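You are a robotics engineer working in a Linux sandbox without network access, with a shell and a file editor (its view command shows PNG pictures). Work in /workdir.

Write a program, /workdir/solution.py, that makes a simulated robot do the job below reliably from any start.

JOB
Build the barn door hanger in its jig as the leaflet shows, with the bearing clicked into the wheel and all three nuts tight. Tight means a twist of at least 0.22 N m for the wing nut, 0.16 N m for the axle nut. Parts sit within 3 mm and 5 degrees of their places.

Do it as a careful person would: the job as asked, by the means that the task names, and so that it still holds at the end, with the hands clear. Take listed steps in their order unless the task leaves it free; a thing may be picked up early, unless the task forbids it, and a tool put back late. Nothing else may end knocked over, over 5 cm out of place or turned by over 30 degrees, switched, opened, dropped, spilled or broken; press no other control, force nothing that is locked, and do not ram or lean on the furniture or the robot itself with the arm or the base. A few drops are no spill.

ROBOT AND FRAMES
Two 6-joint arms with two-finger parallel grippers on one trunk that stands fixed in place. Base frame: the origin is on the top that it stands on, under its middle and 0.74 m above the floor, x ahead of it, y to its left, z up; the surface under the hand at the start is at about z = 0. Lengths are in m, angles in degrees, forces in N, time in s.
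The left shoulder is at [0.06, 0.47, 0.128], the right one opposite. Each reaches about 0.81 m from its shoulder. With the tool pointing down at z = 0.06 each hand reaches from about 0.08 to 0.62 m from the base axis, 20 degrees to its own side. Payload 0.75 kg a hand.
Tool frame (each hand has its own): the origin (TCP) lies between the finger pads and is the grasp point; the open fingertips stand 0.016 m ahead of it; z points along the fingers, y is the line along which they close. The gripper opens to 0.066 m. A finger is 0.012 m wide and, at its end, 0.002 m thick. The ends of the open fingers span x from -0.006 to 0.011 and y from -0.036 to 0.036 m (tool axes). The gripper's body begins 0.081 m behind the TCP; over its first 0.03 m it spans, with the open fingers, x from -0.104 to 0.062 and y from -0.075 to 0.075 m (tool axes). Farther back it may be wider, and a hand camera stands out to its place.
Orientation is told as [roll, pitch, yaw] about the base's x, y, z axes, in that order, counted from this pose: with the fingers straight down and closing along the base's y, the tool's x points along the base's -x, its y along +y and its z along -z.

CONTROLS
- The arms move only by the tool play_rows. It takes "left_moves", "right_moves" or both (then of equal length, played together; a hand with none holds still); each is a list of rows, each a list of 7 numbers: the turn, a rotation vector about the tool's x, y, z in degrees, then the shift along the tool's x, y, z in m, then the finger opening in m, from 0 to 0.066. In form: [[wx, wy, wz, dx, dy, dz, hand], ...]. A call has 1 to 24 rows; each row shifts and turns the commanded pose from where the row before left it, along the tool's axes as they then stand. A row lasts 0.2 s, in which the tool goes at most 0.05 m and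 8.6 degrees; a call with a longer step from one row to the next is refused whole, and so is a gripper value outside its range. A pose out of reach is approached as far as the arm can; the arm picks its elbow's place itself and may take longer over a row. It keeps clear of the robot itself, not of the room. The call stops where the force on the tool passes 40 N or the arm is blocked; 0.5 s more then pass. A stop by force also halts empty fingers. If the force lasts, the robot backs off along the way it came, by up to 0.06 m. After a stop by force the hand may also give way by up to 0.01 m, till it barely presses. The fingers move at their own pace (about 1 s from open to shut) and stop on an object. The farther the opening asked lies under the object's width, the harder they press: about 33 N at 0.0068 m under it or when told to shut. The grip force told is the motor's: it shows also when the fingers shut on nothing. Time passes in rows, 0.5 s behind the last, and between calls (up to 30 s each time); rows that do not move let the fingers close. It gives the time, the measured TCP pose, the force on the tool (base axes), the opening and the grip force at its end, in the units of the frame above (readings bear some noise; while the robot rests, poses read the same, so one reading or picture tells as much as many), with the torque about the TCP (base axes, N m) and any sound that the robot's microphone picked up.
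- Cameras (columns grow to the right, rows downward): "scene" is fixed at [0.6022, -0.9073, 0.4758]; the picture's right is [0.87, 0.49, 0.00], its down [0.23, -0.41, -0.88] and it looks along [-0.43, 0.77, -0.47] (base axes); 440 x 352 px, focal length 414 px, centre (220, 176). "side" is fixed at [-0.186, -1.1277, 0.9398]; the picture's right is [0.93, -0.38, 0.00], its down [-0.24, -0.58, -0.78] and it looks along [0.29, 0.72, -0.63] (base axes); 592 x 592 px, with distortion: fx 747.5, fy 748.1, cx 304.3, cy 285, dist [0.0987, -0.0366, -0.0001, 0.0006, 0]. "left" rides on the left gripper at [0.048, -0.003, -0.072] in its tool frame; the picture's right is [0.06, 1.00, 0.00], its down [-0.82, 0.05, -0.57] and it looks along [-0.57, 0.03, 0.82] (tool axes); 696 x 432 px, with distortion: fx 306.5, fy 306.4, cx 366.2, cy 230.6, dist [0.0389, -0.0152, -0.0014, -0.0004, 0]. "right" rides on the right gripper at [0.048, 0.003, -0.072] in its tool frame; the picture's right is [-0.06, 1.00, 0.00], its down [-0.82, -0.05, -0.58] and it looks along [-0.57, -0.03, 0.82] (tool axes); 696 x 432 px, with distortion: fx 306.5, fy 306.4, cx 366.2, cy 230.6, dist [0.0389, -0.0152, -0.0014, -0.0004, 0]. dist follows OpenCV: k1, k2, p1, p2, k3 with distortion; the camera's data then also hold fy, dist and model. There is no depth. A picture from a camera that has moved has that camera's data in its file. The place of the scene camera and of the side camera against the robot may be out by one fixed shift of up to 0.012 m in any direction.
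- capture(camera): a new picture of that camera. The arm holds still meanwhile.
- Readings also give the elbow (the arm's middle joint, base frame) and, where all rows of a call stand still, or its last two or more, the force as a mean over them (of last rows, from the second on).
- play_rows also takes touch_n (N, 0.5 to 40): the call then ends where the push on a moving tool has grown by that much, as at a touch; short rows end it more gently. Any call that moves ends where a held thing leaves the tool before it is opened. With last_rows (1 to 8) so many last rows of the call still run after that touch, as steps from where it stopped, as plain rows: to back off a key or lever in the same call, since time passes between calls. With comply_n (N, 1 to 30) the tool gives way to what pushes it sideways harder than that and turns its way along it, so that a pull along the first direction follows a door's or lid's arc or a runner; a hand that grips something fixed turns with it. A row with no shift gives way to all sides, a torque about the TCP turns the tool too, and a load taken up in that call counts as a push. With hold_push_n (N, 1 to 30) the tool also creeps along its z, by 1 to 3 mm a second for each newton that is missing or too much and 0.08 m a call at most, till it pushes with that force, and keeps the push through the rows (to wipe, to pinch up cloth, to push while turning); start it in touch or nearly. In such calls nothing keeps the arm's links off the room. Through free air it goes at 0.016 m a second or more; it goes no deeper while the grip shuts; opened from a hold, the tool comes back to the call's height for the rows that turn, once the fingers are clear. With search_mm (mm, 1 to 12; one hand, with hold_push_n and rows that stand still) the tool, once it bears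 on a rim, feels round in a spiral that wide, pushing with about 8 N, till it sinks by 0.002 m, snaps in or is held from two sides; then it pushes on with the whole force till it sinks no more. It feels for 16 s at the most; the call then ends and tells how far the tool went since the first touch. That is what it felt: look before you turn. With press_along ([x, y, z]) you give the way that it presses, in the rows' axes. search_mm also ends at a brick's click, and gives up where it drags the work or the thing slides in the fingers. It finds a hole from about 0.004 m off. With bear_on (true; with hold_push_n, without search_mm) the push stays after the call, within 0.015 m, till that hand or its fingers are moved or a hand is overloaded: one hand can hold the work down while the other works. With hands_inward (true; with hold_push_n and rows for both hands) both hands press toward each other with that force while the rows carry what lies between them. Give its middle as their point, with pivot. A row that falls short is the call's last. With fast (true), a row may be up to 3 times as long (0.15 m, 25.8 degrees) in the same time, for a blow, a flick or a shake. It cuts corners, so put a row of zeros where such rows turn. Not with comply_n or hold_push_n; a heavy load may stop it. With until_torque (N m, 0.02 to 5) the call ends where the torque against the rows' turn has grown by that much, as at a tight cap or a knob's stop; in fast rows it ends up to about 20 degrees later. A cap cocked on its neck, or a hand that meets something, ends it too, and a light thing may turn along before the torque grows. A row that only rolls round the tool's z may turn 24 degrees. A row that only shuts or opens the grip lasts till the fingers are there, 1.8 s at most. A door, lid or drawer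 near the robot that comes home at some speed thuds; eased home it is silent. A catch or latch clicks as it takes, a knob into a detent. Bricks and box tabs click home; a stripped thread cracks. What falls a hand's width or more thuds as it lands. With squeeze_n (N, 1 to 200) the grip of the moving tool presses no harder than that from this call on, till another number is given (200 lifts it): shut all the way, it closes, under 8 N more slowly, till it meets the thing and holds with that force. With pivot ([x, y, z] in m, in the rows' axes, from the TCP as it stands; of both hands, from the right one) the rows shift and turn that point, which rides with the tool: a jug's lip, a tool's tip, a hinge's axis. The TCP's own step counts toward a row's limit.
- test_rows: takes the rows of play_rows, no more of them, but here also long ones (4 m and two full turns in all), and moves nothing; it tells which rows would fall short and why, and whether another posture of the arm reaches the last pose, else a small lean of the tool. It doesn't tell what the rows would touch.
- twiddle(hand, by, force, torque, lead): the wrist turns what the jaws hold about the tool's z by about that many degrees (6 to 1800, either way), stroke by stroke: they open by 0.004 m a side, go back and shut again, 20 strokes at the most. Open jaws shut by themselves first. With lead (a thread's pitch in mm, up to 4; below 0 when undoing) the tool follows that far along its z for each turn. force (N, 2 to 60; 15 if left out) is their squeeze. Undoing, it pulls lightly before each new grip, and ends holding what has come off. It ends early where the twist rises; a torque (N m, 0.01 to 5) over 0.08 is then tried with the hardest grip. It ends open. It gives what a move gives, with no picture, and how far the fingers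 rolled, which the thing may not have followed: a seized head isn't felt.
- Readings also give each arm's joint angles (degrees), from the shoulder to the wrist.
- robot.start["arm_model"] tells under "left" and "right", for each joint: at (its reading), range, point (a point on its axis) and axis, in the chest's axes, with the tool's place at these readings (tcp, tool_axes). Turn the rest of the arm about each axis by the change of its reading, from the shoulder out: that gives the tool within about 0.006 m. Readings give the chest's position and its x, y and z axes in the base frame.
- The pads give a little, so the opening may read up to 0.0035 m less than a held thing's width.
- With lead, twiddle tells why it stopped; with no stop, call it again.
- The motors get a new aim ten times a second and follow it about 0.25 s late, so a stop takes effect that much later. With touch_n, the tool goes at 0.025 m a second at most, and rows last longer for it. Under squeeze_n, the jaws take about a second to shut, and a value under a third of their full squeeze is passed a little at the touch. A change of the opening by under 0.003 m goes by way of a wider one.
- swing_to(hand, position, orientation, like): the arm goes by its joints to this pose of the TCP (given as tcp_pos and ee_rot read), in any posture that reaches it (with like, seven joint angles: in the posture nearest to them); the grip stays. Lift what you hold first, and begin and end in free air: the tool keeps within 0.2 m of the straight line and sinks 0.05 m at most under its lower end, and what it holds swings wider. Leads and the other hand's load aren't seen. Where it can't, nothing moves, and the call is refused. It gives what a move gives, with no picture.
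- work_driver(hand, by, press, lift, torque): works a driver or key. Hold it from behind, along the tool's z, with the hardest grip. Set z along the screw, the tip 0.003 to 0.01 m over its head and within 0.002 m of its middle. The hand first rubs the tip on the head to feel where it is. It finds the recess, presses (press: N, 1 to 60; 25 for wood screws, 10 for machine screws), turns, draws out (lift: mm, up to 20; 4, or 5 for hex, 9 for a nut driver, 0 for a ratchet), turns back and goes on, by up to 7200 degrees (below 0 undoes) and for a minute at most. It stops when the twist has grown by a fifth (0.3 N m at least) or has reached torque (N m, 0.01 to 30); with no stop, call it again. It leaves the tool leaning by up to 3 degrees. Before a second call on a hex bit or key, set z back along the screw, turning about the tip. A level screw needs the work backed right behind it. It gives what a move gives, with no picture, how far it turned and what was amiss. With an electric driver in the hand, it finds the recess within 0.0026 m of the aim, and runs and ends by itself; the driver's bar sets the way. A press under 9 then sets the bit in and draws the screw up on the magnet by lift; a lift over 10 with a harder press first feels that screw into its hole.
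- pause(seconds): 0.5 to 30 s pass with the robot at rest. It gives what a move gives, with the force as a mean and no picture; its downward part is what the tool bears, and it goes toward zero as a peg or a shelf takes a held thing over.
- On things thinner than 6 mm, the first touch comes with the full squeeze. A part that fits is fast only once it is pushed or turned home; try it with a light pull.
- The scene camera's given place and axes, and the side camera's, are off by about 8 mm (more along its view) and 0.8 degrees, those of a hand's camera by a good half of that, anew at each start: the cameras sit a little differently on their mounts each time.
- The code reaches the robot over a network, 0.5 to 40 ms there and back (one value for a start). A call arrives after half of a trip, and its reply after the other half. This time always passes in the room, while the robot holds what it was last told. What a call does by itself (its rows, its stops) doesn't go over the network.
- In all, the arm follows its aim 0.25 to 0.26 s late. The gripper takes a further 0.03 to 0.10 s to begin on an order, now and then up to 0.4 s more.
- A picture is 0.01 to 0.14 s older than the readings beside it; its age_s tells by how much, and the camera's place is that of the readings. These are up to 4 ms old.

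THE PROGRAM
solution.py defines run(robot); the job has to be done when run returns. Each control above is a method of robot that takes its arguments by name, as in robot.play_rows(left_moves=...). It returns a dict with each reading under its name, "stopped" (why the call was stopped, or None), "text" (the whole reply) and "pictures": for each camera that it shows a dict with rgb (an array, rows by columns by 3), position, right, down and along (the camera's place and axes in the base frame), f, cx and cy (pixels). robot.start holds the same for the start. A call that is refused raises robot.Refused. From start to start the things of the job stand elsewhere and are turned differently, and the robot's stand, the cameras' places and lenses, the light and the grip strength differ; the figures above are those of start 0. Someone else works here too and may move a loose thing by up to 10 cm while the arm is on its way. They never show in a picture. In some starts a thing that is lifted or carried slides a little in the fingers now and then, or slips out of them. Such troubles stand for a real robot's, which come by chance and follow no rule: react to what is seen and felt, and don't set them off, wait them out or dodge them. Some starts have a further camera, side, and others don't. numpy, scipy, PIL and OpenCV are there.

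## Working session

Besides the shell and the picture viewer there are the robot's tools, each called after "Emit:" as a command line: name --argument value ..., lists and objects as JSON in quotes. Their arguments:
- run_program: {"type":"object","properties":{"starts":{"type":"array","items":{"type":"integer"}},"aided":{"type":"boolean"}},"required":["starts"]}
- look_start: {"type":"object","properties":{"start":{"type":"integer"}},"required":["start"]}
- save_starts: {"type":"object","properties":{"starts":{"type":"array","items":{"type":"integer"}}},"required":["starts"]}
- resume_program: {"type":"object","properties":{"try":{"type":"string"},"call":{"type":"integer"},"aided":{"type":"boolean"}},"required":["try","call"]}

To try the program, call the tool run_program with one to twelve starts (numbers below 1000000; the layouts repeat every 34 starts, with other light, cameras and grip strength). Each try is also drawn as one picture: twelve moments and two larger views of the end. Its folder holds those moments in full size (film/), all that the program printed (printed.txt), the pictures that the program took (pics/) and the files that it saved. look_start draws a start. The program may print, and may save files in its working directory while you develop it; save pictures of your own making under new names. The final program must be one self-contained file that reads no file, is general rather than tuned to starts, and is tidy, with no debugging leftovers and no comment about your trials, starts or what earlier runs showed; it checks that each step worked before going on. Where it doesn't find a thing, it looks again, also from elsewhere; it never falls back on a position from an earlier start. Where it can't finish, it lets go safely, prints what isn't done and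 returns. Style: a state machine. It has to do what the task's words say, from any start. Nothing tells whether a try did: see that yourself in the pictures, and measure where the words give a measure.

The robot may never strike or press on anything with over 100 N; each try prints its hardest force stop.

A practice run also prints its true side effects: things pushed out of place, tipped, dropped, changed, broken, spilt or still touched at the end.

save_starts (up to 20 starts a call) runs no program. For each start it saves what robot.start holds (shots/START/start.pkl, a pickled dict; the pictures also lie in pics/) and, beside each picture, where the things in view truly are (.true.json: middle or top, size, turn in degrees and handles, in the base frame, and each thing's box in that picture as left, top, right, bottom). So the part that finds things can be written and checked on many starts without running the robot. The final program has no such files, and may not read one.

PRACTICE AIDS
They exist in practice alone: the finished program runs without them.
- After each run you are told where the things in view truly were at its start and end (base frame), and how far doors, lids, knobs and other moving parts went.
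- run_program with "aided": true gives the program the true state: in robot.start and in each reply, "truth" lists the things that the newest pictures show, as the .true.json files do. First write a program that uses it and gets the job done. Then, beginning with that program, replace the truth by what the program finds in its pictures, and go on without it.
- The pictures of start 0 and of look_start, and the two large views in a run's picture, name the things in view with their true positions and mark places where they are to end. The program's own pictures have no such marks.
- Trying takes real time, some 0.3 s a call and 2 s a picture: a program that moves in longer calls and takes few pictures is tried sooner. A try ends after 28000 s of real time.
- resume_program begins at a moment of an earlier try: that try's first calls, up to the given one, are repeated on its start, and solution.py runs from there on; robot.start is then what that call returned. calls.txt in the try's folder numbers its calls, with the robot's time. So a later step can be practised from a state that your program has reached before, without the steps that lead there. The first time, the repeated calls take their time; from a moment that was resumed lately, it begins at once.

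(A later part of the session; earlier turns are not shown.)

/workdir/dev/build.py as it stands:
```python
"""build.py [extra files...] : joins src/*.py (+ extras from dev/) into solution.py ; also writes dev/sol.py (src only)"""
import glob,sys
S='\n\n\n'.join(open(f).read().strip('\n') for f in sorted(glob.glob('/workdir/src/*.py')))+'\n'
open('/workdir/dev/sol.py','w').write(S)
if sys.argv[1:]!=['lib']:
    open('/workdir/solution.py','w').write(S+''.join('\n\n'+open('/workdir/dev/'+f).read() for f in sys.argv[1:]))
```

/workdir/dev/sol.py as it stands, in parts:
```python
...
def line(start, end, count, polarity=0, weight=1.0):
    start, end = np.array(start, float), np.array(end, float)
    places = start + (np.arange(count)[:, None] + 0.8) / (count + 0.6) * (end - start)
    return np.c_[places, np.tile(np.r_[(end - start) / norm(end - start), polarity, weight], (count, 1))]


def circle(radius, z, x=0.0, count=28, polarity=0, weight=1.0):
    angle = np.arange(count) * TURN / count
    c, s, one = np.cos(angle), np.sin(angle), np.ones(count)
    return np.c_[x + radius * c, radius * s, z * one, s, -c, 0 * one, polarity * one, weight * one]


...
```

Emit:
run_program --starts '[331,332,333,334,335,336,337,338,339,340]' --aided true

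```text
start 331: the program ran to its end; ended at 835 s after 742 calls; force stops 0; side effects: none; picture: runs/052_start331/film.png
truly, at the start (base frame, m): door stile middle [0.322, 0.086, 0.01], turned -85.0 degrees; spacer middle [0.312, -0.061, 0.005], turned 161.0 degrees; roller wheel middle [0.418, 0.033, 0.008], turned 8.0 degrees; washer middle [0.195, -0.425, 0.015], turned -90.0 degrees; wing nut middle [0.293, 0.319, 0.01], turned 29.0 degrees; wing nut middle [0.165, 0.189, 0.01], turned 22.0 degrees; ball bearing middle [0.296, -0.254, 0.005], turned -106.0 degrees; axle nut middle [0.285, -0.351, 0.007], turned 15.0 degrees; hanger strap middle [0.195, -0.099, 0.039], turned -90.0 degrees; leaflet middle [0.541, -0.448, 0.133], turned -102.0 degrees
truly, at the end (base frame, m): door stile middle [0.195, -0.015, 0.027], turned -91.0 degrees; spacer middle [0.195, -0.206, 0.022], turned 164.0 degrees; roller wheel middle [0.195, -0.206, 0.035], turned 11.0 degrees; washer middle [0.194, -0.207, 0.047], turned -27.0 degrees; wing nut middle [0.195, 0.004, 0.046], turned 90.0 degrees; wing nut middle [0.195, -0.076, 0.046], turned -101.0 degrees; ball bearing middle [0.195, -0.206, 0.041], turned -88.0 degrees; axle nut middle [0.195, -0.207, 0.056], turned -69.0 degrees; leaflet middle [0.541, -0.448, 0.133], turned -102.0 degrees
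door stile: done
outer wing nut: done
  undoing: first 11 deg 0.37 (n 5), free 0.13 (n 4), net 0.24
inner wing nut: done
  undoing: first 11 deg 0.38 (n 5), free 0.12 (n 4), net 0.26
spacer: done
roller wheel: done
ball bearing: done
washer: done
axle nut: done
  undoing: first 11 deg 0.34 (n 4), free 0.16 (n 4), net 0.18
the hanger is built

start 332: the program ran to its end; ended at 867 s after 744 calls; force stops 0; side effects: none; picture: runs/052_start332/film.png
truly, at the start (base frame, m): door stile middle [0.129, -0.188, 0.01], turned 119.0 degrees; spacer middle [-0.092, 0.363, 0.005], turned -141.0 degrees; roller wheel middle [0.066, 0.189, 0.008], turned 145.0 degrees; washer middle [-0.085, 0.233, 0.015], turned 135.0 degrees; wing nut middle [0.407, -0.309, 0.01], turned -7.0 degrees; wing nut middle [0.372, -0.106, 0.01], turned 50.0 degrees; ball bearing middle [0.27, 0.14, 0.005], turned -118.0 degrees; axle nut middle [-0.139, 0.168, 0.007], turned 157.0 degrees; hanger strap middle [0.146, 0.003, 0.039], turned 135.0 degrees
truly, at the end (base frame, m): door stile middle [0.205, -0.056, 0.027], turned 135.0 degrees; spacer middle [0.07, 0.079, 0.022], turned -129.0 degrees; roller wheel middle [0.071, 0.079, 0.035], turned -133.0 degrees; washer middle [0.071, 0.079, 0.047], turned -85.0 degrees; wing nut middle [0.163, -0.014, 0.046], turned -116.0 degrees; wing nut middle [0.22, -0.07, 0.046], turned -125.0 degrees; ball bearing middle [0.071, 0.079, 0.041], turned -68.0 degrees; axle nut middle [0.07, 0.079, 0.056], turned 85.0 degrees
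door stile: done
outer wing nut: done
  undoing: first 11 deg 0.47 (n 4), free 0.15 (n 4), net 0.32
inner wing nut: done
  undoing: first 11 deg 0.36 (n 4), free 0.16 (n 4), net 0.20
spacer: done
roller wheel: done
ball bearing: done
washer: done
axle nut: done
  undoing: first 11 deg 0.39 (n 3), free 0.15 (n 5), net 0.25
the hanger is built

start 333: the program ran to its end; ended at 858 s after 781 calls; force stops 0; side effects: none; picture: runs/052_start333/film.png
truly, at the start (base frame, m): door stile middle [0.372, 0.021, 0.01], turned -139.0 degrees; spacer middle [0.249, -0.398, 0.005], turned -47.0 degrees; roller wheel middle [0.303, -0.148, 0.008], turned -138.0 degrees; washer middle [0.195, -0.425, 0.015], turned -90.0 degrees; wing nut middle [0.342, 0.279, 0.01], turned -55.0 degrees; wing nut middle [0.227, 0.201, 0.01], turned -87.0 degrees; ball bearing middle [0.102, -0.077, 0.005], turned -134.0 degrees; axle nut middle [0.364, -0.253, 0.007], turned -84.0 degrees; hanger strap middle [0.195, -0.099, 0.039], turned -90.0 degrees
truly, at the end (base frame, m): door stile middle [0.194, -0.015, 0.027], turned -90.0 degrees; roller wheel middle [0.195, -0.205, 0.035], turned -122.0 degrees; wing nut middle [0.195, 0.005, 0.046], turned 91.0 degrees; wing nut middle [0.195, -0.075, 0.046], turned 141.0 degrees; ball bearing middle [0.195, -0.205, 0.041], turned -162.0 degrees; axle nut middle [0.195, -0.206, 0.056], turned -171.0 degrees; leaflet middle [0.535, -0.461, 0.133], turned -98.0 degrees
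door stile: done
outer wing nut: done
  undoing: first 11 deg 0.46 (n 4), free 0.17 (n 4), net 0.28
inner wing nut: done
  undoing: first 11 deg 0.47 (n 3), free 0.16 (n 4), net 0.31
spacer: done
grasp: the roller wheel has slipped
roller wheel: done
grasp: the ball bearing has slipped
ball bearing: done
washer: done
axle nut: done
  undoing: first 11 deg 0.38 (n 4), free 0.10 (n 4), net 0.29
the hanger is built

start 334: the program ran to its end; ended at 995 s after 879 calls; force stops 0; side effects: none; picture: runs/052_start334/film.png
truly, at the start (base frame, m): door stile middle [0.296, 0.059, 0.01], turned -66.0 degrees; spacer middle [0.079, -0.225, 0.005], turned 34.0 degrees; roller wheel middle [0.24, -0.269, 0.008], turned -24.0 degrees; washer middle [0.138, -0.376, 0.015], turned -95.0 degrees; wing nut middle [0.273, 0.328, 0.01], turned 35.0 degrees; wing nut middle [0.251, 0.236, 0.01], turned 167.0 degrees; ball bearing middle [0.283, -0.103, 0.005], turned -15.0 degrees; axle nut middle [0.302, -0.362, 0.007], turned 114.0 degrees; hanger strap middle [0.145, -0.049, 0.039], turned -90.0 degrees; leaflet middle [0.487, -0.405, 0.133], turned -103.0 degrees
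truly, at the end (base frame, m): door stile middle [0.145, 0.034, 0.027], turned -90.0 degrees; spacer middle [0.146, -0.156, 0.022], turned 38.0 degrees; roller wheel middle [0.146, -0.156, 0.035], turned 23.0 degrees; washer middle [0.146, -0.156, 0.047], turned -35.0 degrees; wing nut middle [0.145, -0.025, 0.046], turned 47.0 degrees; wing nut middle [0.145, 0.055, 0.046], turned -96.0 degrees; ball bearing middle [0.146, -0.156, 0.041], turned 1.0 degrees; axle nut middle [0.145, -0.156, 0.056], turned 25.0 degrees; leaflet middle [0.487, -0.405, 0.133], turned -103.0 degrees
grasp: the door stile has slipped
door stile: done
outer wing nut: done
  undoing: first 11 deg 0.40 (n 4), free 0.12 (n 4), net 0.28
inner wing nut: done
  undoing: first 11 deg 0.71 (n 5), free 0.14 (n 4), net 0.57
spacer: done
roller wheel: done
ball bearing: done
washer: done
axle nut: done
  undoing: first 11 deg 0.37 (n 4), free 0.15 (n 4), net 0.22
the hanger is built

start 335: the program ran to its end; ended at 942 s after 807 calls; force stops 0; side effects: none; picture: runs/052_start335/film.png
truly, at the start (base frame, m): door stile middle [0.103, -0.239, 0.01], turned 17.0 degrees; spacer middle [0.214, 0.111, 0.005], turned -134.0 degrees; roller wheel middle [0.142, 0.2, 0.008], turned 7.0 degrees; washer middle [-0.085, 0.233, 0.015], turned 135.0 degrees; wing nut middle [0.304, -0.047, 0.01], turned 115.0 degrees; wing nut middle [0.34, -0.131, 0.01], turned -7.0 degrees; ball bearing middle [-0.006, 0.297, 0.005], turned -154.0 degrees; axle nut middle [-0.233, 0.147, 0.007], turned 106.0 degrees; hanger strap middle [0.146, 0.003, 0.039], turned 135.0 degrees
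truly, at the end (base frame, m): door stile middle [0.206, -0.056, 0.027], turned 135.0 degrees; spacer middle [0.07, 0.079, 0.022], turned 180.0 degrees; roller wheel middle [0.07, 0.079, 0.035], turned 73.0 degrees; washer middle [0.07, 0.079, 0.047], turned -96.0 degrees; wing nut middle [0.163, -0.014, 0.046], turned 63.0 degrees; wing nut middle [0.219, -0.07, 0.046], turned -127.0 degrees; ball bearing middle [0.07, 0.079, 0.041], turned -63.0 degrees; axle nut middle [0.07, 0.079, 0.056], turned -84.0 degrees
door stile: done
outer wing nut: done
  undoing: first 11 deg 0.40 (n 4), free 0.15 (n 4), net 0.25
inner wing nut: done
  undoing: first 11 deg 0.39 (n 4), free 0.14 (n 4), net 0.25
spacer: done
roller wheel: done
ball bearing: done
washer: done
tighten: stopped in row 8 (left hand): the held thing left the tool; the commanded pose is now the measured one
axle nut: done
  undoing: first 11 deg 0.33 (n 7), free 0.14 (n 5), net 0.18
the hanger is built

start 336: the program ran to its end; ended at 841 s after 720 calls; force stops 0; side effects: none; picture: runs/052_start336/film.png
truly, at the start (base frame, m): door stile middle [0.379, 0.196, 0.01], turned 151.0 degrees; spacer middle [0.144, -0.195, 0.005], turned -116.0 degrees; roller wheel middle [0.392, -0.038, 0.008], turned 163.0 degrees; washer middle [0.244, -0.376, 0.015], turned -90.0 degrees; wing nut middle [0.118, 0.212, 0.01], turned 145.0 degrees; wing nut middle [0.216, 0.243, 0.01], turned 96.0 degrees; ball bearing middle [0.415, -0.36, 0.005], turned -15.0 degrees; axle nut middle [0.099, -0.091, 0.007], turned 68.0 degrees; hanger strap middle [0.245, -0.049, 0.039], turned -90.0 degrees; leaflet middle [0.594, -0.417, 0.133], turned -98.0 degrees
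truly, at the end (base frame, m): door stile middle [0.246, 0.035, 0.027], turned -90.0 degrees; spacer middle [0.245, -0.155, 0.022], turned -102.0 degrees; roller wheel middle [0.245, -0.155, 0.035], turned 177.0 degrees; washer middle [0.245, -0.156, 0.047], turned -31.0 degrees; wing nut middle [0.245, -0.025, 0.046], turned -85.0 degrees; wing nut middle [0.245, 0.055, 0.046], turned -81.0 degrees; ball bearing middle [0.245, -0.155, 0.041], turned -2.0 degrees; axle nut middle [0.245, -0.156, 0.056], turned -79.0 degrees; leaflet middle [0.594, -0.417, 0.133], turned -98.0 degrees
door stile: done
outer wing nut: done
  undoing: first 11 deg 0.49 (n 4), free 0.19 (n 4), net 0.30
inner wing nut: done
  undoing: first 11 deg 0.50 (n 3), free 0.18 (n 4), net 0.32
spacer: done
roller wheel: done
ball bearing: done
washer: done
axle nut: done
  undoing: first 11 deg 0.35 (n 4), free 0.20 (n 4), net 0.15
the hanger is built

start 337: the program ran to its end; ended at 862 s after 755 calls; force stops 0; side effects: none; picture: runs/052_start337/film.png
truly, at the start (base frame, m): door stile middle [0.355, 0.123, 0.01], turned 21.0 degrees; spacer middle [0.29, -0.23, 0.005], turned 128.0 degrees; roller wheel middle [0.293, -0.137, 0.008], turned 125.0 degrees; washer middle [0.195, -0.425, 0.015], turned -90.0 degrees; wing nut middle [0.195, 0.227, 0.01], turned -89.0 degrees; wing nut middle [0.175, 0.086, 0.01], turned -77.0 degrees; ball bearing middle [0.125, -0.274, 0.005], turned -172.0 degrees; axle nut middle [0.283, -0.518, 0.007], turned 35.0 degrees; hanger strap middle [0.195, -0.099, 0.039], turned -90.0 degrees; leaflet middle [0.514, -0.418, 0.133], turned -94.0 degrees
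truly, at the end (base frame, m): door stile middle [0.196, -0.015, 0.027], turned -90.0 degrees; spacer middle [0.195, -0.206, 0.022], turned 164.0 degrees; roller wheel middle [0.195, -0.206, 0.035], turned 144.0 degrees; washer middle [0.195, -0.206, 0.047], turned -28.0 degrees; wing nut middle [0.195, -0.075, 0.046], turned 101.0 degrees; wing nut middle [0.195, 0.005, 0.046], turned 86.0 degrees; ball bearing middle [0.195, -0.206, 0.041], turned 173.0 degrees; axle nut middle [0.195, -0.206, 0.056], turned -15.0 degrees; leaflet middle [0.514, -0.418, 0.133], turned -94.0 degrees
door stile: done
outer wing nut: done
  undoing: first 11 deg 0.44 (n 7), free 0.17 (n 4), net 0.27
inner wing nut: done
  undoing: first 11 deg 0.17 (n 10), free 0.19 (n 4), net -0.02
spacer: done
roller wheel: done
ball bearing: done
washer: done
axle nut: done
  undoing: first 11 deg 0.40 (n 3), free 0.09 (n 4), net 0.31
the hanger is built

start 338: the program ran to its end; ended at 842 s after 739 calls; force stops 0; side effects: none; picture: runs/052_start338/film.png
truly, at the start (base frame, m): door stile middle [0.456, -0.009, 0.01], turned 159.0 degrees; spacer middle [0.144, -0.087, 0.005], turned 50.0 degrees; roller wheel middle [0.171, -0.266, 0.008], turned -58.0 degrees; washer middle [0.245, -0.375, 0.015], turned -90.0 degrees; wing nut middle [0.36, 0.096, 0.01], turned 80.0 degrees; wing nut middle [0.353, 0.171, 0.01], turned -15.0 degrees; ball bearing middle [0.39, -0.178, 0.005], turned 74.0 degrees; axle nut middle [0.203, -0.474, 0.007], turned 105.0 degrees; hanger strap middle [0.245, -0.049, 0.039], turned -90.0 degrees; leaflet middle [0.591, -0.402, 0.133], turned -100.0 degrees
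truly, at the end (base frame, m): door stile middle [0.245, 0.035, 0.027], turned -91.0 degrees; spacer middle [0.245, -0.156, 0.022], turned 40.0 degrees; roller wheel middle [0.245, -0.157, 0.035], turned -59.0 degrees; washer middle [0.244, -0.157, 0.047], turned -28.0 degrees; wing nut middle [0.245, -0.026, 0.046], turned -88.0 degrees; wing nut middle [0.245, 0.054, 0.046], turned 98.0 degrees; ball bearing middle [0.245, -0.157, 0.041], turned 89.0 degrees; axle nut middle [0.244, -0.157, 0.056], turned 42.0 degrees; leaflet middle [0.591, -0.402, 0.133], turned -100.0 degrees
door stile: done
outer wing nut: done
  undoing: first 11 deg 0.46 (n 4), free 0.15 (n 4), net 0.31
inner wing nut: done
  undoing: first 11 deg 0.42 (n 7), free 0.17 (n 4), net 0.25
spacer: done
roller wheel: done
ball bearing: done
washer: done
axle nut: done
  undoing: first 11 deg 0.37 (n 3), free 0.15 (n 4), net 0.22
the hanger is built

start 339: the program ran to its end; ended at 937 s after 839 calls; force stops 0; side effects: none; picture: runs/052_start339/film.png
truly, at the start (base frame, m): door stile middle [0.332, 0.213, 0.01], turned -16.0 degrees; spacer middle [0.332, -0.216, 0.005], turned -157.0 degrees; roller wheel middle [0.212, -0.455, 0.008], turned -173.0 degrees; washer middle [0.249, -0.377, 0.015], turned -86.0 degrees; wing nut middle [0.141, 0.2, 0.01], turned 56.0 degrees; wing nut middle [0.209, 0.343, 0.01], turned -79.0 degrees; ball bearing middle [0.471, -0.12, 0.005], turned 28.0 degrees; axle nut middle [0.251, -0.281, 0.007], turned -105.0 degrees; hanger strap middle [0.245, -0.049, 0.039], turned -90.0 degrees; leaflet middle [0.588, -0.388, 0.133], turned -100.0 degrees
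truly, at the end (base frame, m): door stile middle [0.245, 0.034, 0.027], turned -90.0 degrees; spacer middle [0.245, -0.156, 0.022], turned -148.0 degrees; roller wheel middle [0.246, -0.156, 0.035], turned -106.0 degrees; washer middle [0.245, -0.156, 0.047], turned -27.0 degrees; wing nut middle [0.245, -0.025, 0.046], turned -82.0 degrees; wing nut middle [0.245, 0.055, 0.046], turned 100.0 degrees; ball bearing middle [0.246, -0.156, 0.041], turned 3.0 degrees; axle nut middle [0.245, -0.156, 0.056], turned 122.0 degrees; leaflet middle [0.588, -0.388, 0.133], turned -100.0 degrees
door stile: done
outer wing nut: done
  undoing: first 11 deg 0.50 (n 5), free 0.12 (n 4), net 0.38
inner wing nut: done
  undoing: first 11 deg 0.46 (n 7), free 0.18 (n 4), net 0.28
spacer: done
roller wheel: done
aim: stopped in row 1 (right hand): the held thing left the tool; the commanded pose is now the measured one
grasp: the fingers did not get down round the ball bearing
ball bearing: done
washer: done
axle nut: done
  undoing: first 11 deg 0.39 (n 4), free 0.12 (n 4), net 0.27
the hanger is built

start 340: the program ran to its end; ended at 826 s after 725 calls; force stops 0; side effects: none; picture: runs/052_start340/film.png
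truly, at the start (base frame, m): door stile middle [0.427, 0.069, 0.01], turned 115.0 degrees; spacer middle [0.222, -0.354, 0.005], turned -58.0 degrees; roller wheel middle [0.051, -0.293, 0.008], turned -180.0 degrees; washer middle [0.195, -0.425, 0.015], turned -90.0 degrees; wing nut middle [0.184, 0.324, 0.01], turned 31.0 degrees; wing nut middle [0.139, 0.135, 0.01], turned -94.0 degrees; ball bearing middle [0.291, -0.438, 0.005], turned -31.0 degrees; axle nut middle [0.115, -0.185, 0.007], turned -89.0 degrees; hanger strap middle [0.195, -0.099, 0.039], turned -90.0 degrees; leaflet middle [0.52, -0.419, 0.133], turned -96.0 degrees
truly, at the end (base frame, m): door stile middle [0.195, -0.014, 0.027], turned -90.0 degrees; spacer middle [0.195, -0.206, 0.022], turned -26.0 degrees; roller wheel middle [0.195, -0.205, 0.035], turned 151.0 degrees; washer middle [0.195, -0.206, 0.047], turned -28.0 degrees; wing nut middle [0.195, -0.075, 0.046], turned 82.0 degrees; wing nut middle [0.195, 0.005, 0.046], turned 90.0 degrees; ball bearing middle [0.195, -0.205, 0.041], turned 15.0 degrees; axle nut middle [0.195, -0.206, 0.056], turned -173.0 degrees; leaflet middle [0.52, -0.419, 0.133], turned -96.0 degrees
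door stile: done
outer wing nut: done
  undoing: first 11 deg 0.44 (n 3), free 0.15 (n 4), net 0.29
inner wing nut: done
  undoing: first 11 deg 0.41 (n 4), free 0.12 (n 4), net 0.29
spacer: done
roller wheel: done
ball bearing: done
washer: done
axle nut: done
  undoing: first 11 deg 0.35 (n 4), free 0.11 (n 4), net 0.24
the hanger is built
```

```bash
cd /workdir && python3 - <<'EOF'
import numpy as np,cv2
np.set_printoptions(precision=2,suppress=True,linewidth=200)
print(np.loadtxt('runs/052_start337/inner_wing_nut.txt').T)
W,H=250,150
img=np.full((H*6,W*5,3),255,np.uint8)
for k,n in enumerate(['outer_wing_nut','inner_wing_nut','axle_nut']):
    for i,s in enumerate(range(331,341)):
        L=np.loadtxt(f'runs/052_start{s}/{n}.txt');x0,y0=(i%5)*W,(k*2+i//5)*H
        P=lambda a,t:(int(x0+15+a*2.3),int(y0+H-10-t*170))
        for t in (0,.2,.4,.6): cv2.line(img,P(0,t),P(100,t),(210,210,210),1)
        for a in range(0,101,20): cv2.line(img,P(a,0),P(a,.7),(210,210,210),1)
        for a,t in L: cv2.circle(img,P(a,t),2,(200,0,0),-1)
        cv2.putText(img,f'{s} {n}',(x0+60,y0+14),0,.45,(0,0,0))
cv2.imwrite('dev/m.png',img)
EOF
```

```text
[[ 1.    2.    2.    2.    2.    2.    3.    3.    4.    7.   10.   13.   17.   29.   43.   56.   69.   81.   94.  ]
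 [ 0.2   0.15  0.2   0.06  0.15  0.18  0.18  0.18  0.21  0.22  0.19  0.16  0.59  0.55  0.4   0.21  0.19  0.19  0.16]]
```

View /workdir/dev/m.png

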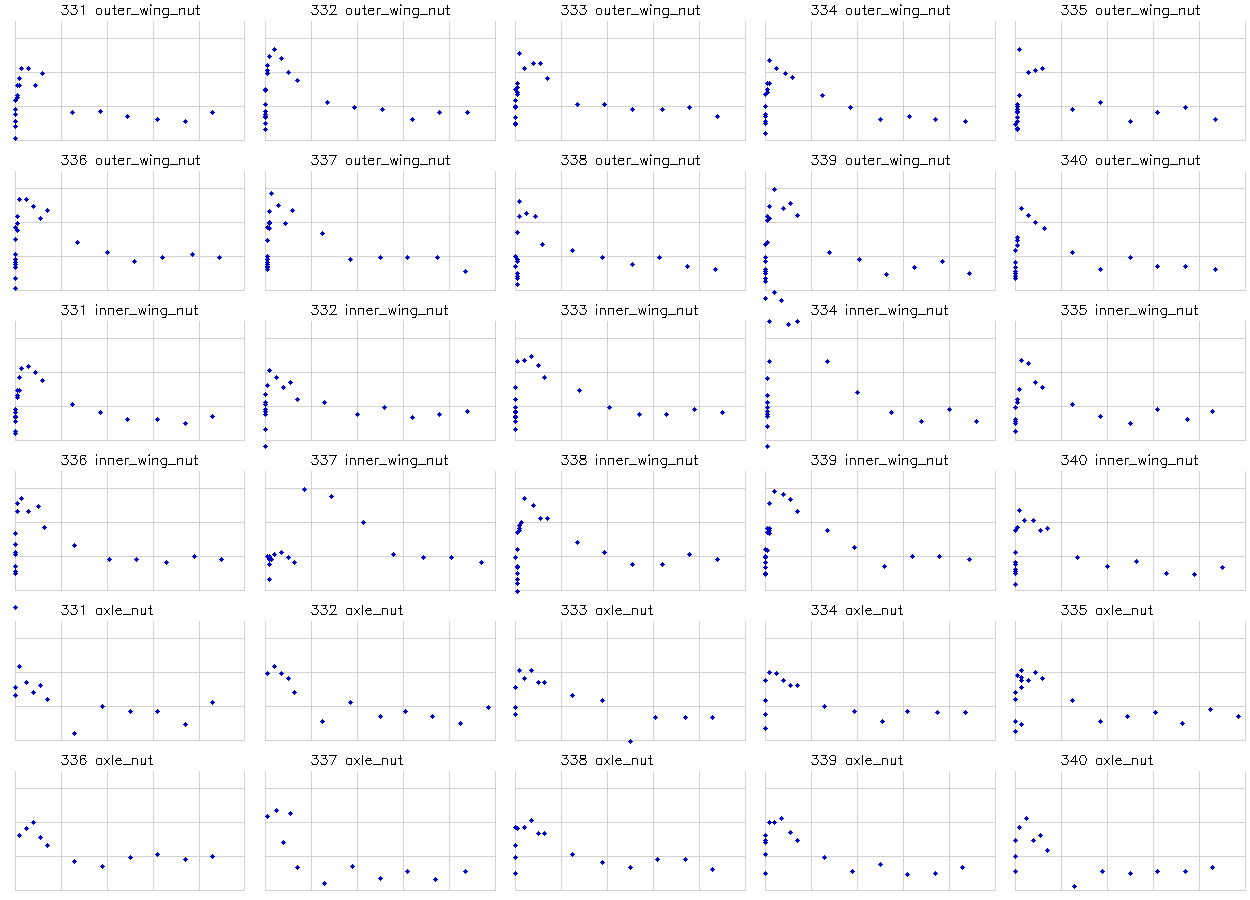

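```bash
cd /workdir && python3 dev/build.py && md5sum solution.py dev/final_clean.py && grep -n "truth\|open(\|pickle\|TODO\|import os" solution.py; tail -3 solution.py
```

```text
f7c52b41375dbcc2053358e8988f5d89  solution.py
f7c52b41375dbcc2053358e8988f5d89  dev/final_clean.py

def run(robot):
    Job(robot).run()
```

Emit:
run_program --starts '[341,342,343,344,345,346,347,348,349,350,351,352]'

```text
start 341: the program ran to its end; ended at 799 s after 636 calls; force stops 0; side effects: none; picture: runs/053_start341/film.png
truly, at the start (base frame, m): door stile middle [0.488, 0.126, 0.01], turned 177.0 degrees; spacer middle [0.378, -0.049, 0.005], turned -143.0 degrees; roller wheel middle [0.164, -0.28, 0.008], turned 81.0 degrees; washer middle [0.245, -0.375, 0.015], turned -90.0 degrees; wing nut middle [0.13, 0.055, 0.01], turned -2.0 degrees; wing nut middle [0.248, 0.274, 0.01], turned -151.0 degrees; ball bearing middle [0.526, -0.044, 0.005], turned -179.0 degrees; axle nut middle [0.238, -0.286, 0.007], turned -156.0 degrees; hanger strap middle [0.245, -0.049, 0.039], turned -90.0 degrees; leaflet middle [0.595, -0.416, 0.133], turned -99.0 degrees
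truly, at the end (base frame, m): door stile middle [0.246, 0.036, 0.026], turned -90.0 degrees; spacer middle [0.245, -0.155, 0.022], turned -141.0 degrees; roller wheel middle [0.245, -0.156, 0.035], turned 80.0 degrees; washer middle [0.245, -0.156, 0.047], turned -29.0 degrees; wing nut middle [0.245, -0.025, 0.046], turned -172.0 degrees; wing nut middle [0.245, 0.055, 0.046], turned -174.0 degrees; ball bearing middle [0.245, -0.156, 0.041], turned -162.0 degrees; axle nut middle [0.244, -0.156, 0.056], turned 10.0 degrees; leaflet middle [0.595, -0.416, 0.133], turned -99.0 degrees
door stile: done
outer wing nut: done
inner wing nut: done
spacer: done
roller wheel: done
ball bearing: done
washer: done
axle nut: done
the hanger is built

start 342: the program ran to its end; ended at 716 s after 569 calls; force stops 0; side effects: none; picture: runs/053_start342/film.png
truly, at the start (base frame, m): door stile middle [0.482, 0.045, 0.01], turned -84.0 degrees; spacer middle [0.481, -0.105, 0.005], turned 26.0 degrees; roller wheel middle [0.345, -0.13, 0.008], turned 27.0 degrees; washer middle [0.245, -0.425, 0.015], turned -90.0 degrees; wing nut middle [0.328, -0.045, 0.01], turned 163.0 degrees; wing nut middle [0.12, 0.129, 0.01], turned -47.0 degrees; ball bearing middle [0.385, -0.436, 0.005], turned -43.0 degrees; axle nut middle [0.354, -0.348, 0.007], turned 92.0 degrees; hanger strap middle [0.245, -0.099, 0.039], turned -90.0 degrees; leaflet middle [0.588, -0.463, 0.133], turned -100.0 degrees
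truly, at the end (base frame, m): door stile middle [0.245, -0.014, 0.026], turned -89.0 degrees; spacer middle [0.245, -0.206, 0.022], turned 53.0 degrees; roller wheel middle [0.245, -0.205, 0.035], turned 37.0 degrees; washer middle [0.245, -0.206, 0.047], turned -34.0 degrees; wing nut middle [0.245, -0.075, 0.046], turned 130.0 degrees; wing nut middle [0.245, 0.005, 0.046], turned 9.0 degrees; ball bearing middle [0.245, -0.205, 0.041], turned -16.0 degrees; axle nut middle [0.245, -0.206, 0.056], turned -93.0 degrees; leaflet middle [0.588, -0.463, 0.133], turned -100.0 degrees
door stile: done
outer wing nut: done
inner wing nut: done
spacer: done
roller wheel: done
ball bearing: done
washer: done
axle nut: done
the hanger is built

start 343: the program ran to its end; ended at 701 s after 573 calls; force stops 0; side effects: none; picture: runs/053_start343/film.png
truly, at the start (base frame, m): door stile middle [0.399, 0.092, 0.01], turned -144.0 degrees; spacer middle [0.309, -0.386, 0.005], turned 90.0 degrees; roller wheel middle [0.323, -0.154, 0.008], turned 74.0 degrees; washer middle [0.195, -0.425, 0.015], turned -90.0 degrees; wing nut middle [0.225, 0.259, 0.01], turned -89.0 degrees; wing nut middle [0.094, 0.126, 0.01], turned -129.0 degrees; ball bearing middle [0.332, -0.084, 0.005], turned -100.0 degrees; axle nut middle [0.316, -0.293, 0.007], turned 148.0 degrees; hanger strap middle [0.195, -0.099, 0.039], turned -90.0 degrees; leaflet middle [0.535, -0.433, 0.133], turned -96.0 degrees
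truly, at the end (base frame, m): door stile middle [0.196, -0.014, 0.026], turned -91.0 degrees; spacer middle [0.194, -0.205, 0.022], turned 136.0 degrees; roller wheel middle [0.194, -0.206, 0.035], turned 90.0 degrees; washer middle [0.195, -0.206, 0.047], turned -33.0 degrees; wing nut middle [0.195, 0.005, 0.046], turned 0.0 degrees; wing nut middle [0.195, -0.075, 0.046], turned -138.0 degrees; ball bearing middle [0.194, -0.206, 0.041], turned -101.0 degrees; axle nut middle [0.194, -0.206, 0.056], turned -19.0 degrees; leaflet middle [0.535, -0.433, 0.133], turned -96.0 degrees
door stile: done
outer wing nut: done
inner wing nut: done
spacer: done
roller wheel: done
ball bearing: done
washer: done
axle nut: done
the hanger is built

start 344: the program ran to its end; ended at 698 s after 584 calls; force stops 0; side effects: none; picture: runs/053_start344/film.png
truly, at the start (base frame, m): door stile middle [0.319, 0.175, 0.01], turned 166.0 degrees; spacer middle [0.322, -0.251, 0.005], turned -55.0 degrees; roller wheel middle [0.31, -0.328, 0.008], turned 61.0 degrees; washer middle [0.2, -0.427, 0.015], turned -88.0 degrees; wing nut middle [0.309, 0.016, 0.01], turned -43.0 degrees; wing nut middle [0.262, 0.372, 0.01], turned -161.0 degrees; ball bearing middle [0.28, -0.048, 0.005], turned -102.0 degrees; axle nut middle [0.26, -0.115, 0.007], turned -144.0 degrees; hanger strap middle [0.195, -0.099, 0.039], turned -90.0 degrees; leaflet middle [0.515, -0.431, 0.133], turned -91.0 degrees
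truly, at the end (base frame, m): door stile middle [0.196, -0.014, 0.026], turned -90.0 degrees; spacer middle [0.194, -0.205, 0.022], turned -42.0 degrees; roller wheel middle [0.195, -0.205, 0.035], turned 93.0 degrees; washer middle [0.194, -0.206, 0.047], turned -26.0 degrees; wing nut middle [0.195, 0.005, 0.046], turned 6.0 degrees; wing nut middle [0.195, -0.075, 0.046], turned -169.0 degrees; ball bearing middle [0.195, -0.205, 0.041], turned -84.0 degrees; axle nut middle [0.195, -0.206, 0.056], turned -113.0 degrees; leaflet middle [0.515, -0.431, 0.133], turned -91.0 degrees
door stile: done
outer wing nut: done
inner wing nut: done
spacer: done
roller wheel: done
ball bearing: done
washer: done
axle nut: done
the hanger is built

start 345: the program ran to its end; ended at 708 s after 569 calls; force stops 0; side effects: none; picture: runs/053_start345/film.png
truly, at the start (base frame, m): door stile middle [0.455, 0.282, 0.01], turned -82.0 degrees; spacer middle [0.109, -0.364, 0.005], turned -61.0 degrees; roller wheel middle [0.33, -0.079, 0.008], turned -41.0 degrees; washer middle [0.245, -0.375, 0.015], turned -90.0 degrees; wing nut middle [0.353, 0.171, 0.01], turned -81.0 degrees; wing nut middle [0.307, 0.15, 0.01], turned 70.0 degrees; ball bearing middle [0.118, -0.153, 0.005], turned 57.0 degrees; axle nut middle [0.345, -0.34, 0.007], turned -80.0 degrees; hanger strap middle [0.245, -0.049, 0.039], turned -90.0 degrees; leaflet middle [0.502, -0.402, 0.133], turned -92.0 degrees
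truly, at the end (base frame, m): door stile middle [0.245, 0.035, 0.026], turned -89.0 degrees; spacer middle [0.244, -0.156, 0.022], turned -80.0 degrees; roller wheel middle [0.244, -0.156, 0.035], turned -146.0 degrees; washer middle [0.244, -0.156, 0.047], turned -30.0 degrees; wing nut middle [0.245, 0.054, 0.046], turned 11.0 degrees; wing nut middle [0.245, -0.026, 0.046], turned -172.0 degrees; ball bearing middle [0.244, -0.156, 0.041], turned 42.0 degrees; axle nut middle [0.244, -0.157, 0.056], turned 59.0 degrees; leaflet middle [0.502, -0.402, 0.133], turned -92.0 degrees
door stile: done
outer wing nut: done
inner wing nut: done
spacer: done
roller wheel: done
ball bearing: done
washer: done
axle nut: done
the hanger is built

start 346: the program ran to its end; ended at 747 s after 636 calls; force stops 0; side effects: none; picture: runs/053_start346/film.png
truly, at the start (base frame, m): door stile middle [0.357, 0.044, 0.01], turned -148.0 degrees; spacer middle [0.345, -0.224, 0.005], turned -21.0 degrees; roller wheel middle [0.015, -0.181, 0.008], turned 63.0 degrees; washer middle [0.195, -0.425, 0.015], turned -90.0 degrees; wing nut middle [0.266, 0.168, 0.01], turned 136.0 degrees; wing nut middle [0.062, 0.106, 0.01], turned 176.0 degrees; ball bearing middle [0.311, -0.08, 0.005], turned 84.0 degrees; axle nut middle [0.298, -0.195, 0.007], turned 109.0 degrees; hanger strap middle [0.195, -0.099, 0.039], turned -90.0 degrees; leaflet middle [0.519, -0.432, 0.133], turned -95.0 degrees
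truly, at the end (base frame, m): door stile middle [0.196, -0.014, 0.026], turned -92.0 degrees; spacer middle [0.194, -0.205, 0.022], turned -6.0 degrees; roller wheel middle [0.195, -0.206, 0.035], turned 35.0 degrees; washer middle [0.195, -0.206, 0.047], turned -27.0 degrees; wing nut middle [0.195, 0.005, 0.046], turned 164.0 degrees; wing nut middle [0.195, -0.075, 0.046], turned 160.0 degrees; ball bearing middle [0.195, -0.206, 0.041], turned 76.0 degrees; axle nut middle [0.194, -0.206, 0.056], turned -76.0 degrees; leaflet middle [0.519, -0.432, 0.133], turned -95.0 degrees
door stile: done
outer wing nut: done
inner wing nut: done
spacer: done
roller wheel: done
ball bearing: done
washer: done
grasp: the axle nut has slipped
axle nut: done
the hanger is built

start 347: the program ran to its end; ended at 724 s after 586 calls; force stops 0; side effects: none; picture: runs/053_start347/film.png
truly, at the start (base frame, m): door stile middle [0.109, 0.133, 0.01], turned -80.0 degrees; spacer middle [0.221, -0.409, 0.005], turned -62.0 degrees; roller wheel middle [0.389, -0.26, 0.008], turned -119.0 degrees; washer middle [0.369, -0.446, 0.015], turned -47.0 degrees; wing nut middle [0.245, -0.195, 0.01], turned -56.0 degrees; wing nut middle [-0.021, -0.205, 0.01], turned 128.0 degrees; ball bearing middle [0.456, -0.32, 0.005], turned -133.0 degrees; axle nut middle [0.305, -0.346, 0.007], turned 155.0 degrees; leaflet middle [0.574, -0.182, 0.133], turned -54.0 degrees; hanger strap middle [0.137, -0.215, 0.039], turned -45.0 degrees
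truly, at the end (base frame, m): door stile middle [0.079, -0.156, 0.026], turned -46.0 degrees; spacer middle [0.212, -0.291, 0.022], turned -61.0 degrees; roller wheel middle [0.213, -0.291, 0.035], turned -147.0 degrees; washer middle [0.212, -0.291, 0.047], turned -44.0 degrees; wing nut middle [0.12, -0.198, 0.046], turned -29.0 degrees; wing nut middle [0.064, -0.141, 0.046], turned 175.0 degrees; ball bearing middle [0.213, -0.291, 0.041], turned -58.0 degrees; axle nut middle [0.212, -0.291, 0.056], turned -22.0 degrees
door stile: done
outer wing nut: done
inner wing nut: done
spacer: done
roller wheel: done
ball bearing: done
washer: done
grasp: the axle nut has slipped
axle nut: done
the hanger is built

start 348: the program ran to its end; ended at 750 s after 603 calls; force stops 0; side effects: none; picture: runs/053_start348/film.png
truly, at the start (base frame, m): door stile middle [0.421, 0.004, 0.01], turned -46.0 degrees; spacer middle [0.104, -0.362, 0.005], turned -157.0 degrees; roller wheel middle [0.343, -0.173, 0.008], turned -49.0 degrees; washer middle [0.245, -0.425, 0.015], turned -90.0 degrees; wing nut middle [0.353, 0.255, 0.01], turned -164.0 degrees; wing nut middle [0.191, 0.304, 0.01], turned 58.0 degrees; ball bearing middle [0.198, -0.329, 0.005], turned 95.0 degrees; axle nut middle [0.317, -0.4, 0.007], turned 119.0 degrees; hanger strap middle [0.245, -0.099, 0.039], turned -90.0 degrees; leaflet middle [0.555, -0.402, 0.133], turned -104.0 degrees
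truly, at the end (base frame, m): door stile middle [0.246, -0.015, 0.026], turned -90.0 degrees; spacer middle [0.244, -0.206, 0.022], turned -157.0 degrees; roller wheel middle [0.245, -0.206, 0.035], turned -41.0 degrees; washer middle [0.244, -0.206, 0.047], turned -35.0 degrees; wing nut middle [0.245, 0.005, 0.046], turned -173.0 degrees; wing nut middle [0.245, -0.075, 0.046], turned 141.0 degrees; ball bearing middle [0.245, -0.206, 0.041], turned 104.0 degrees; axle nut middle [0.244, -0.206, 0.056], turned -49.0 degrees; leaflet middle [0.555, -0.402, 0.133], turned -104.0 degrees
door stile: done
outer wing nut: done
inner wing nut: done
spacer: done
roller wheel: done
ball bearing: done
washer: done
axle nut: done
the hanger is built

start 349: the program ran to its end; ended at 720 s after 591 calls; force stops 0; side effects: none; picture: runs/053_start349/film.png
truly, at the start (base frame, m): door stile middle [0.433, 0.059, 0.01], turned -57.0 degrees; spacer middle [0.191, -0.314, 0.005], turned 171.0 degrees; roller wheel middle [0.029, -0.279, 0.008], turned -172.0 degrees; washer middle [0.195, -0.425, 0.015], turned -90.0 degrees; wing nut middle [0.162, 0.213, 0.01], turned 175.0 degrees; wing nut middle [0.266, 0.3, 0.01], turned -170.0 degrees; ball bearing middle [0.318, -0.452, 0.005], turned 35.0 degrees; axle nut middle [0.279, -0.021, 0.007], turned 128.0 degrees; hanger strap middle [0.195, -0.099, 0.039], turned -90.0 degrees; leaflet middle [0.52, -0.426, 0.133], turned -97.0 degrees
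truly, at the end (base frame, m): door stile middle [0.196, -0.014, 0.026], turned -91.0 degrees; spacer middle [0.195, -0.205, 0.022], turned 171.0 degrees; roller wheel middle [0.195, -0.206, 0.035], turned 144.0 degrees; wing nut middle [0.195, -0.075, 0.046], turned -158.0 degrees; wing nut middle [0.195, 0.005, 0.046], turned -176.0 degrees; ball bearing middle [0.195, -0.206, 0.041], turned 48.0 degrees; axle nut middle [0.194, -0.206, 0.056], turned -148.0 degrees; leaflet middle [0.52, -0.426, 0.133], turned -97.0 degrees
door stile: done
outer wing nut: done
inner wing nut: done
spacer: done
roller wheel: done
ball bearing: done
washer: done
grasp: the axle nut has slipped
axle nut: done
the hanger is built

start 350: the program ran to its end; ended at 796 s after 627 calls; force stops 0; side effects: none; picture: runs/053_start350/film.png
truly, at the start (base frame, m): door stile middle [0.331, 0.2, 0.01], turned 13.0 degrees; spacer middle [0.213, -0.065, 0.005], turned -137.0 degrees; roller wheel middle [0.245, -0.145, 0.008], turned -110.0 degrees; washer middle [0.145, -0.375, 0.015], turned -90.0 degrees; wing nut middle [0.273, -0.011, 0.01], turned -1.0 degrees; wing nut middle [0.109, 0.208, 0.01], turned -163.0 degrees; ball bearing middle [0.325, -0.165, 0.005], turned -82.0 degrees; axle nut middle [0.224, -0.28, 0.007], turned 27.0 degrees; hanger strap middle [0.145, -0.049, 0.039], turned -90.0 degrees; leaflet middle [0.495, -0.403, 0.133], turned -100.0 degrees
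truly, at the end (base frame, m): door stile middle [0.145, 0.034, 0.026], turned -89.0 degrees; spacer middle [0.144, -0.156, 0.022], turned -126.0 degrees; roller wheel middle [0.144, -0.156, 0.035], turned -80.0 degrees; washer middle [0.144, -0.157, 0.047], turned -33.0 degrees; wing nut middle [0.145, 0.054, 0.046], turned 160.0 degrees; wing nut middle [0.145, -0.026, 0.046], turned -1.0 degrees; ball bearing middle [0.144, -0.156, 0.041], turned -59.0 degrees; axle nut middle [0.144, -0.157, 0.056], turned -160.0 degrees; leaflet middle [0.495, -0.403, 0.133], turned -100.0 degrees
door stile: done
outer wing nut: done
inner wing nut: done
spacer: done
roller wheel: done
ball bearing: done
washer: done
aim: stopped in row 9 (right hand): the held thing left the tool; the commanded pose is now the measured one
axle nut: done
the hanger is built

start 351: the program ran to its end; ended at 710 s after 577 calls; force stops 0; side effects: none; picture: runs/053_start351/film.png
truly, at the start (base frame, m): door stile middle [0.46, -0.009, 0.01], turned -175.0 degrees; spacer middle [0.472, -0.111, 0.005], turned 7.0 degrees; roller wheel middle [0.359, -0.252, 0.008], turned 36.0 degrees; washer middle [0.246, -0.375, 0.015], turned -95.0 degrees; wing nut middle [0.09, 0.041, 0.01], turned -22.0 degrees; wing nut middle [0.188, 0.187, 0.01], turned 109.0 degrees; ball bearing middle [0.38, -0.169, 0.005], turned -166.0 degrees; axle nut middle [0.142, -0.297, 0.007], turned 35.0 degrees; hanger strap middle [0.245, -0.049, 0.039], turned -90.0 degrees; leaflet middle [0.582, -0.401, 0.133], turned -101.0 degrees
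truly, at the end (base frame, m): door stile middle [0.246, 0.034, 0.026], turned -91.0 degrees; spacer middle [0.244, -0.155, 0.022], turned 22.0 degrees; roller wheel middle [0.245, -0.156, 0.035], turned 48.0 degrees; washer middle [0.245, -0.156, 0.047], turned -38.0 degrees; wing nut middle [0.245, -0.025, 0.046], turned 8.0 degrees; wing nut middle [0.245, 0.055, 0.046], turned -169.0 degrees; ball bearing middle [0.245, -0.156, 0.041], turned -151.0 degrees; axle nut middle [0.244, -0.156, 0.056], turned -177.0 degrees; leaflet middle [0.582, -0.401, 0.133], turned -101.0 degrees
door stile: done
outer wing nut: done
inner wing nut: done
spacer: done
roller wheel: done
ball bearing: done
washer: done
axle nut: done
the hanger is built

start 352: the program ran to its end; ended at 709 s after 580 calls; force stops 0; side effects: none; picture: runs/053_start352/film.png
truly, at the start (base frame, m): door stile middle [0.371, 0.028, 0.01], turned 159.0 degrees; spacer middle [0.072, -0.237, 0.005], turned -42.0 degrees; roller wheel middle [0.299, -0.196, 0.008], turned 146.0 degrees; washer middle [0.195, -0.425, 0.015], turned -90.0 degrees; wing nut middle [0.305, 0.173, 0.01], turned -107.0 degrees; wing nut middle [0.276, 0.277, 0.01], turned -92.0 degrees; ball bearing middle [0.333, -0.357, 0.005], turned 88.0 degrees; axle nut middle [0.451, -0.152, 0.007], turned 17.0 degrees; hanger strap middle [0.195, -0.099, 0.039], turned -90.0 degrees; leaflet middle [0.54, -0.463, 0.133], turned -98.0 degrees
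truly, at the end (base frame, m): door stile middle [0.196, -0.016, 0.026], turned -90.0 degrees; spacer middle [0.195, -0.206, 0.022], turned -69.0 degrees; roller wheel middle [0.194, -0.206, 0.035], turned 165.0 degrees; washer middle [0.195, -0.206, 0.047], turned -26.0 degrees; wing nut middle [0.195, -0.075, 0.046], turned -8.0 degrees; wing nut middle [0.195, 0.005, 0.046], turned 3.0 degrees; ball bearing middle [0.194, -0.206, 0.041], turned 117.0 degrees; axle nut middle [0.194, -0.206, 0.056], turned -180.0 degrees; leaflet middle [0.54, -0.463, 0.133], turned -98.0 degrees
door stile: done
outer wing nut: done
inner wing nut: done
spacer: done
roller wheel: done
ball bearing: done
washer: done
axle nut: done
the hanger is built
```

```bash
cd /workdir && python3 - <<'EOF'
import glob,cv2,numpy as np
rows=[]
for s in (346,347,349,350):
    F=sorted(glob.glob(f'runs/053_start{s}/pics/*.png'))
    F=[f for f in F if 'left' in f or 'right' in f][-10:]
    print(s,[f.split('/')[-1] for f in F])
    T=[]
    for f in F:
        im=cv2.resize(cv2.imread(f)[:,130:610],(300,270));cv2.putText(im,f"{s} {f.split('/')[-1][:3]}",(4,16),0,.55,(0,255,255),2);T.append(im)
    rows+= [np.hstack(T[:5]),np.hstack(T[5:])]
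cv2.imwrite('dev/m.png',np.vstack(rows[:4]));cv2.imwrite('dev/m2.png',np.vstack(rows[4:]))
EOF
```

```text
346 ['572_right.png', '576_right.png', '580_right.png', '584_right.png', '601_right.png', '608_right.png', '612_right.png', '624_right.png', '630_right.png', '685_right.png']
347 ['518_right.png', '522_right.png', '540_right.png', '544_right.png', '554_right.png', '561_right.png', '565_right.png', '577_right.png', '582_right.png', '633_right.png']
349 ['521_right.png', '526_right.png', '544_right.png', '548_right.png', '559_right.png', '567_right.png', '571_right.png', '581_right.png', '585_right.png', '639_right.png']
350 ['551_right.png', '555_right.png', '572_right.png', '576_right.png', '589_right.png', '598_right.png', '602_right.png', '613_right.png', '619_right.png', '676_right.png']
```

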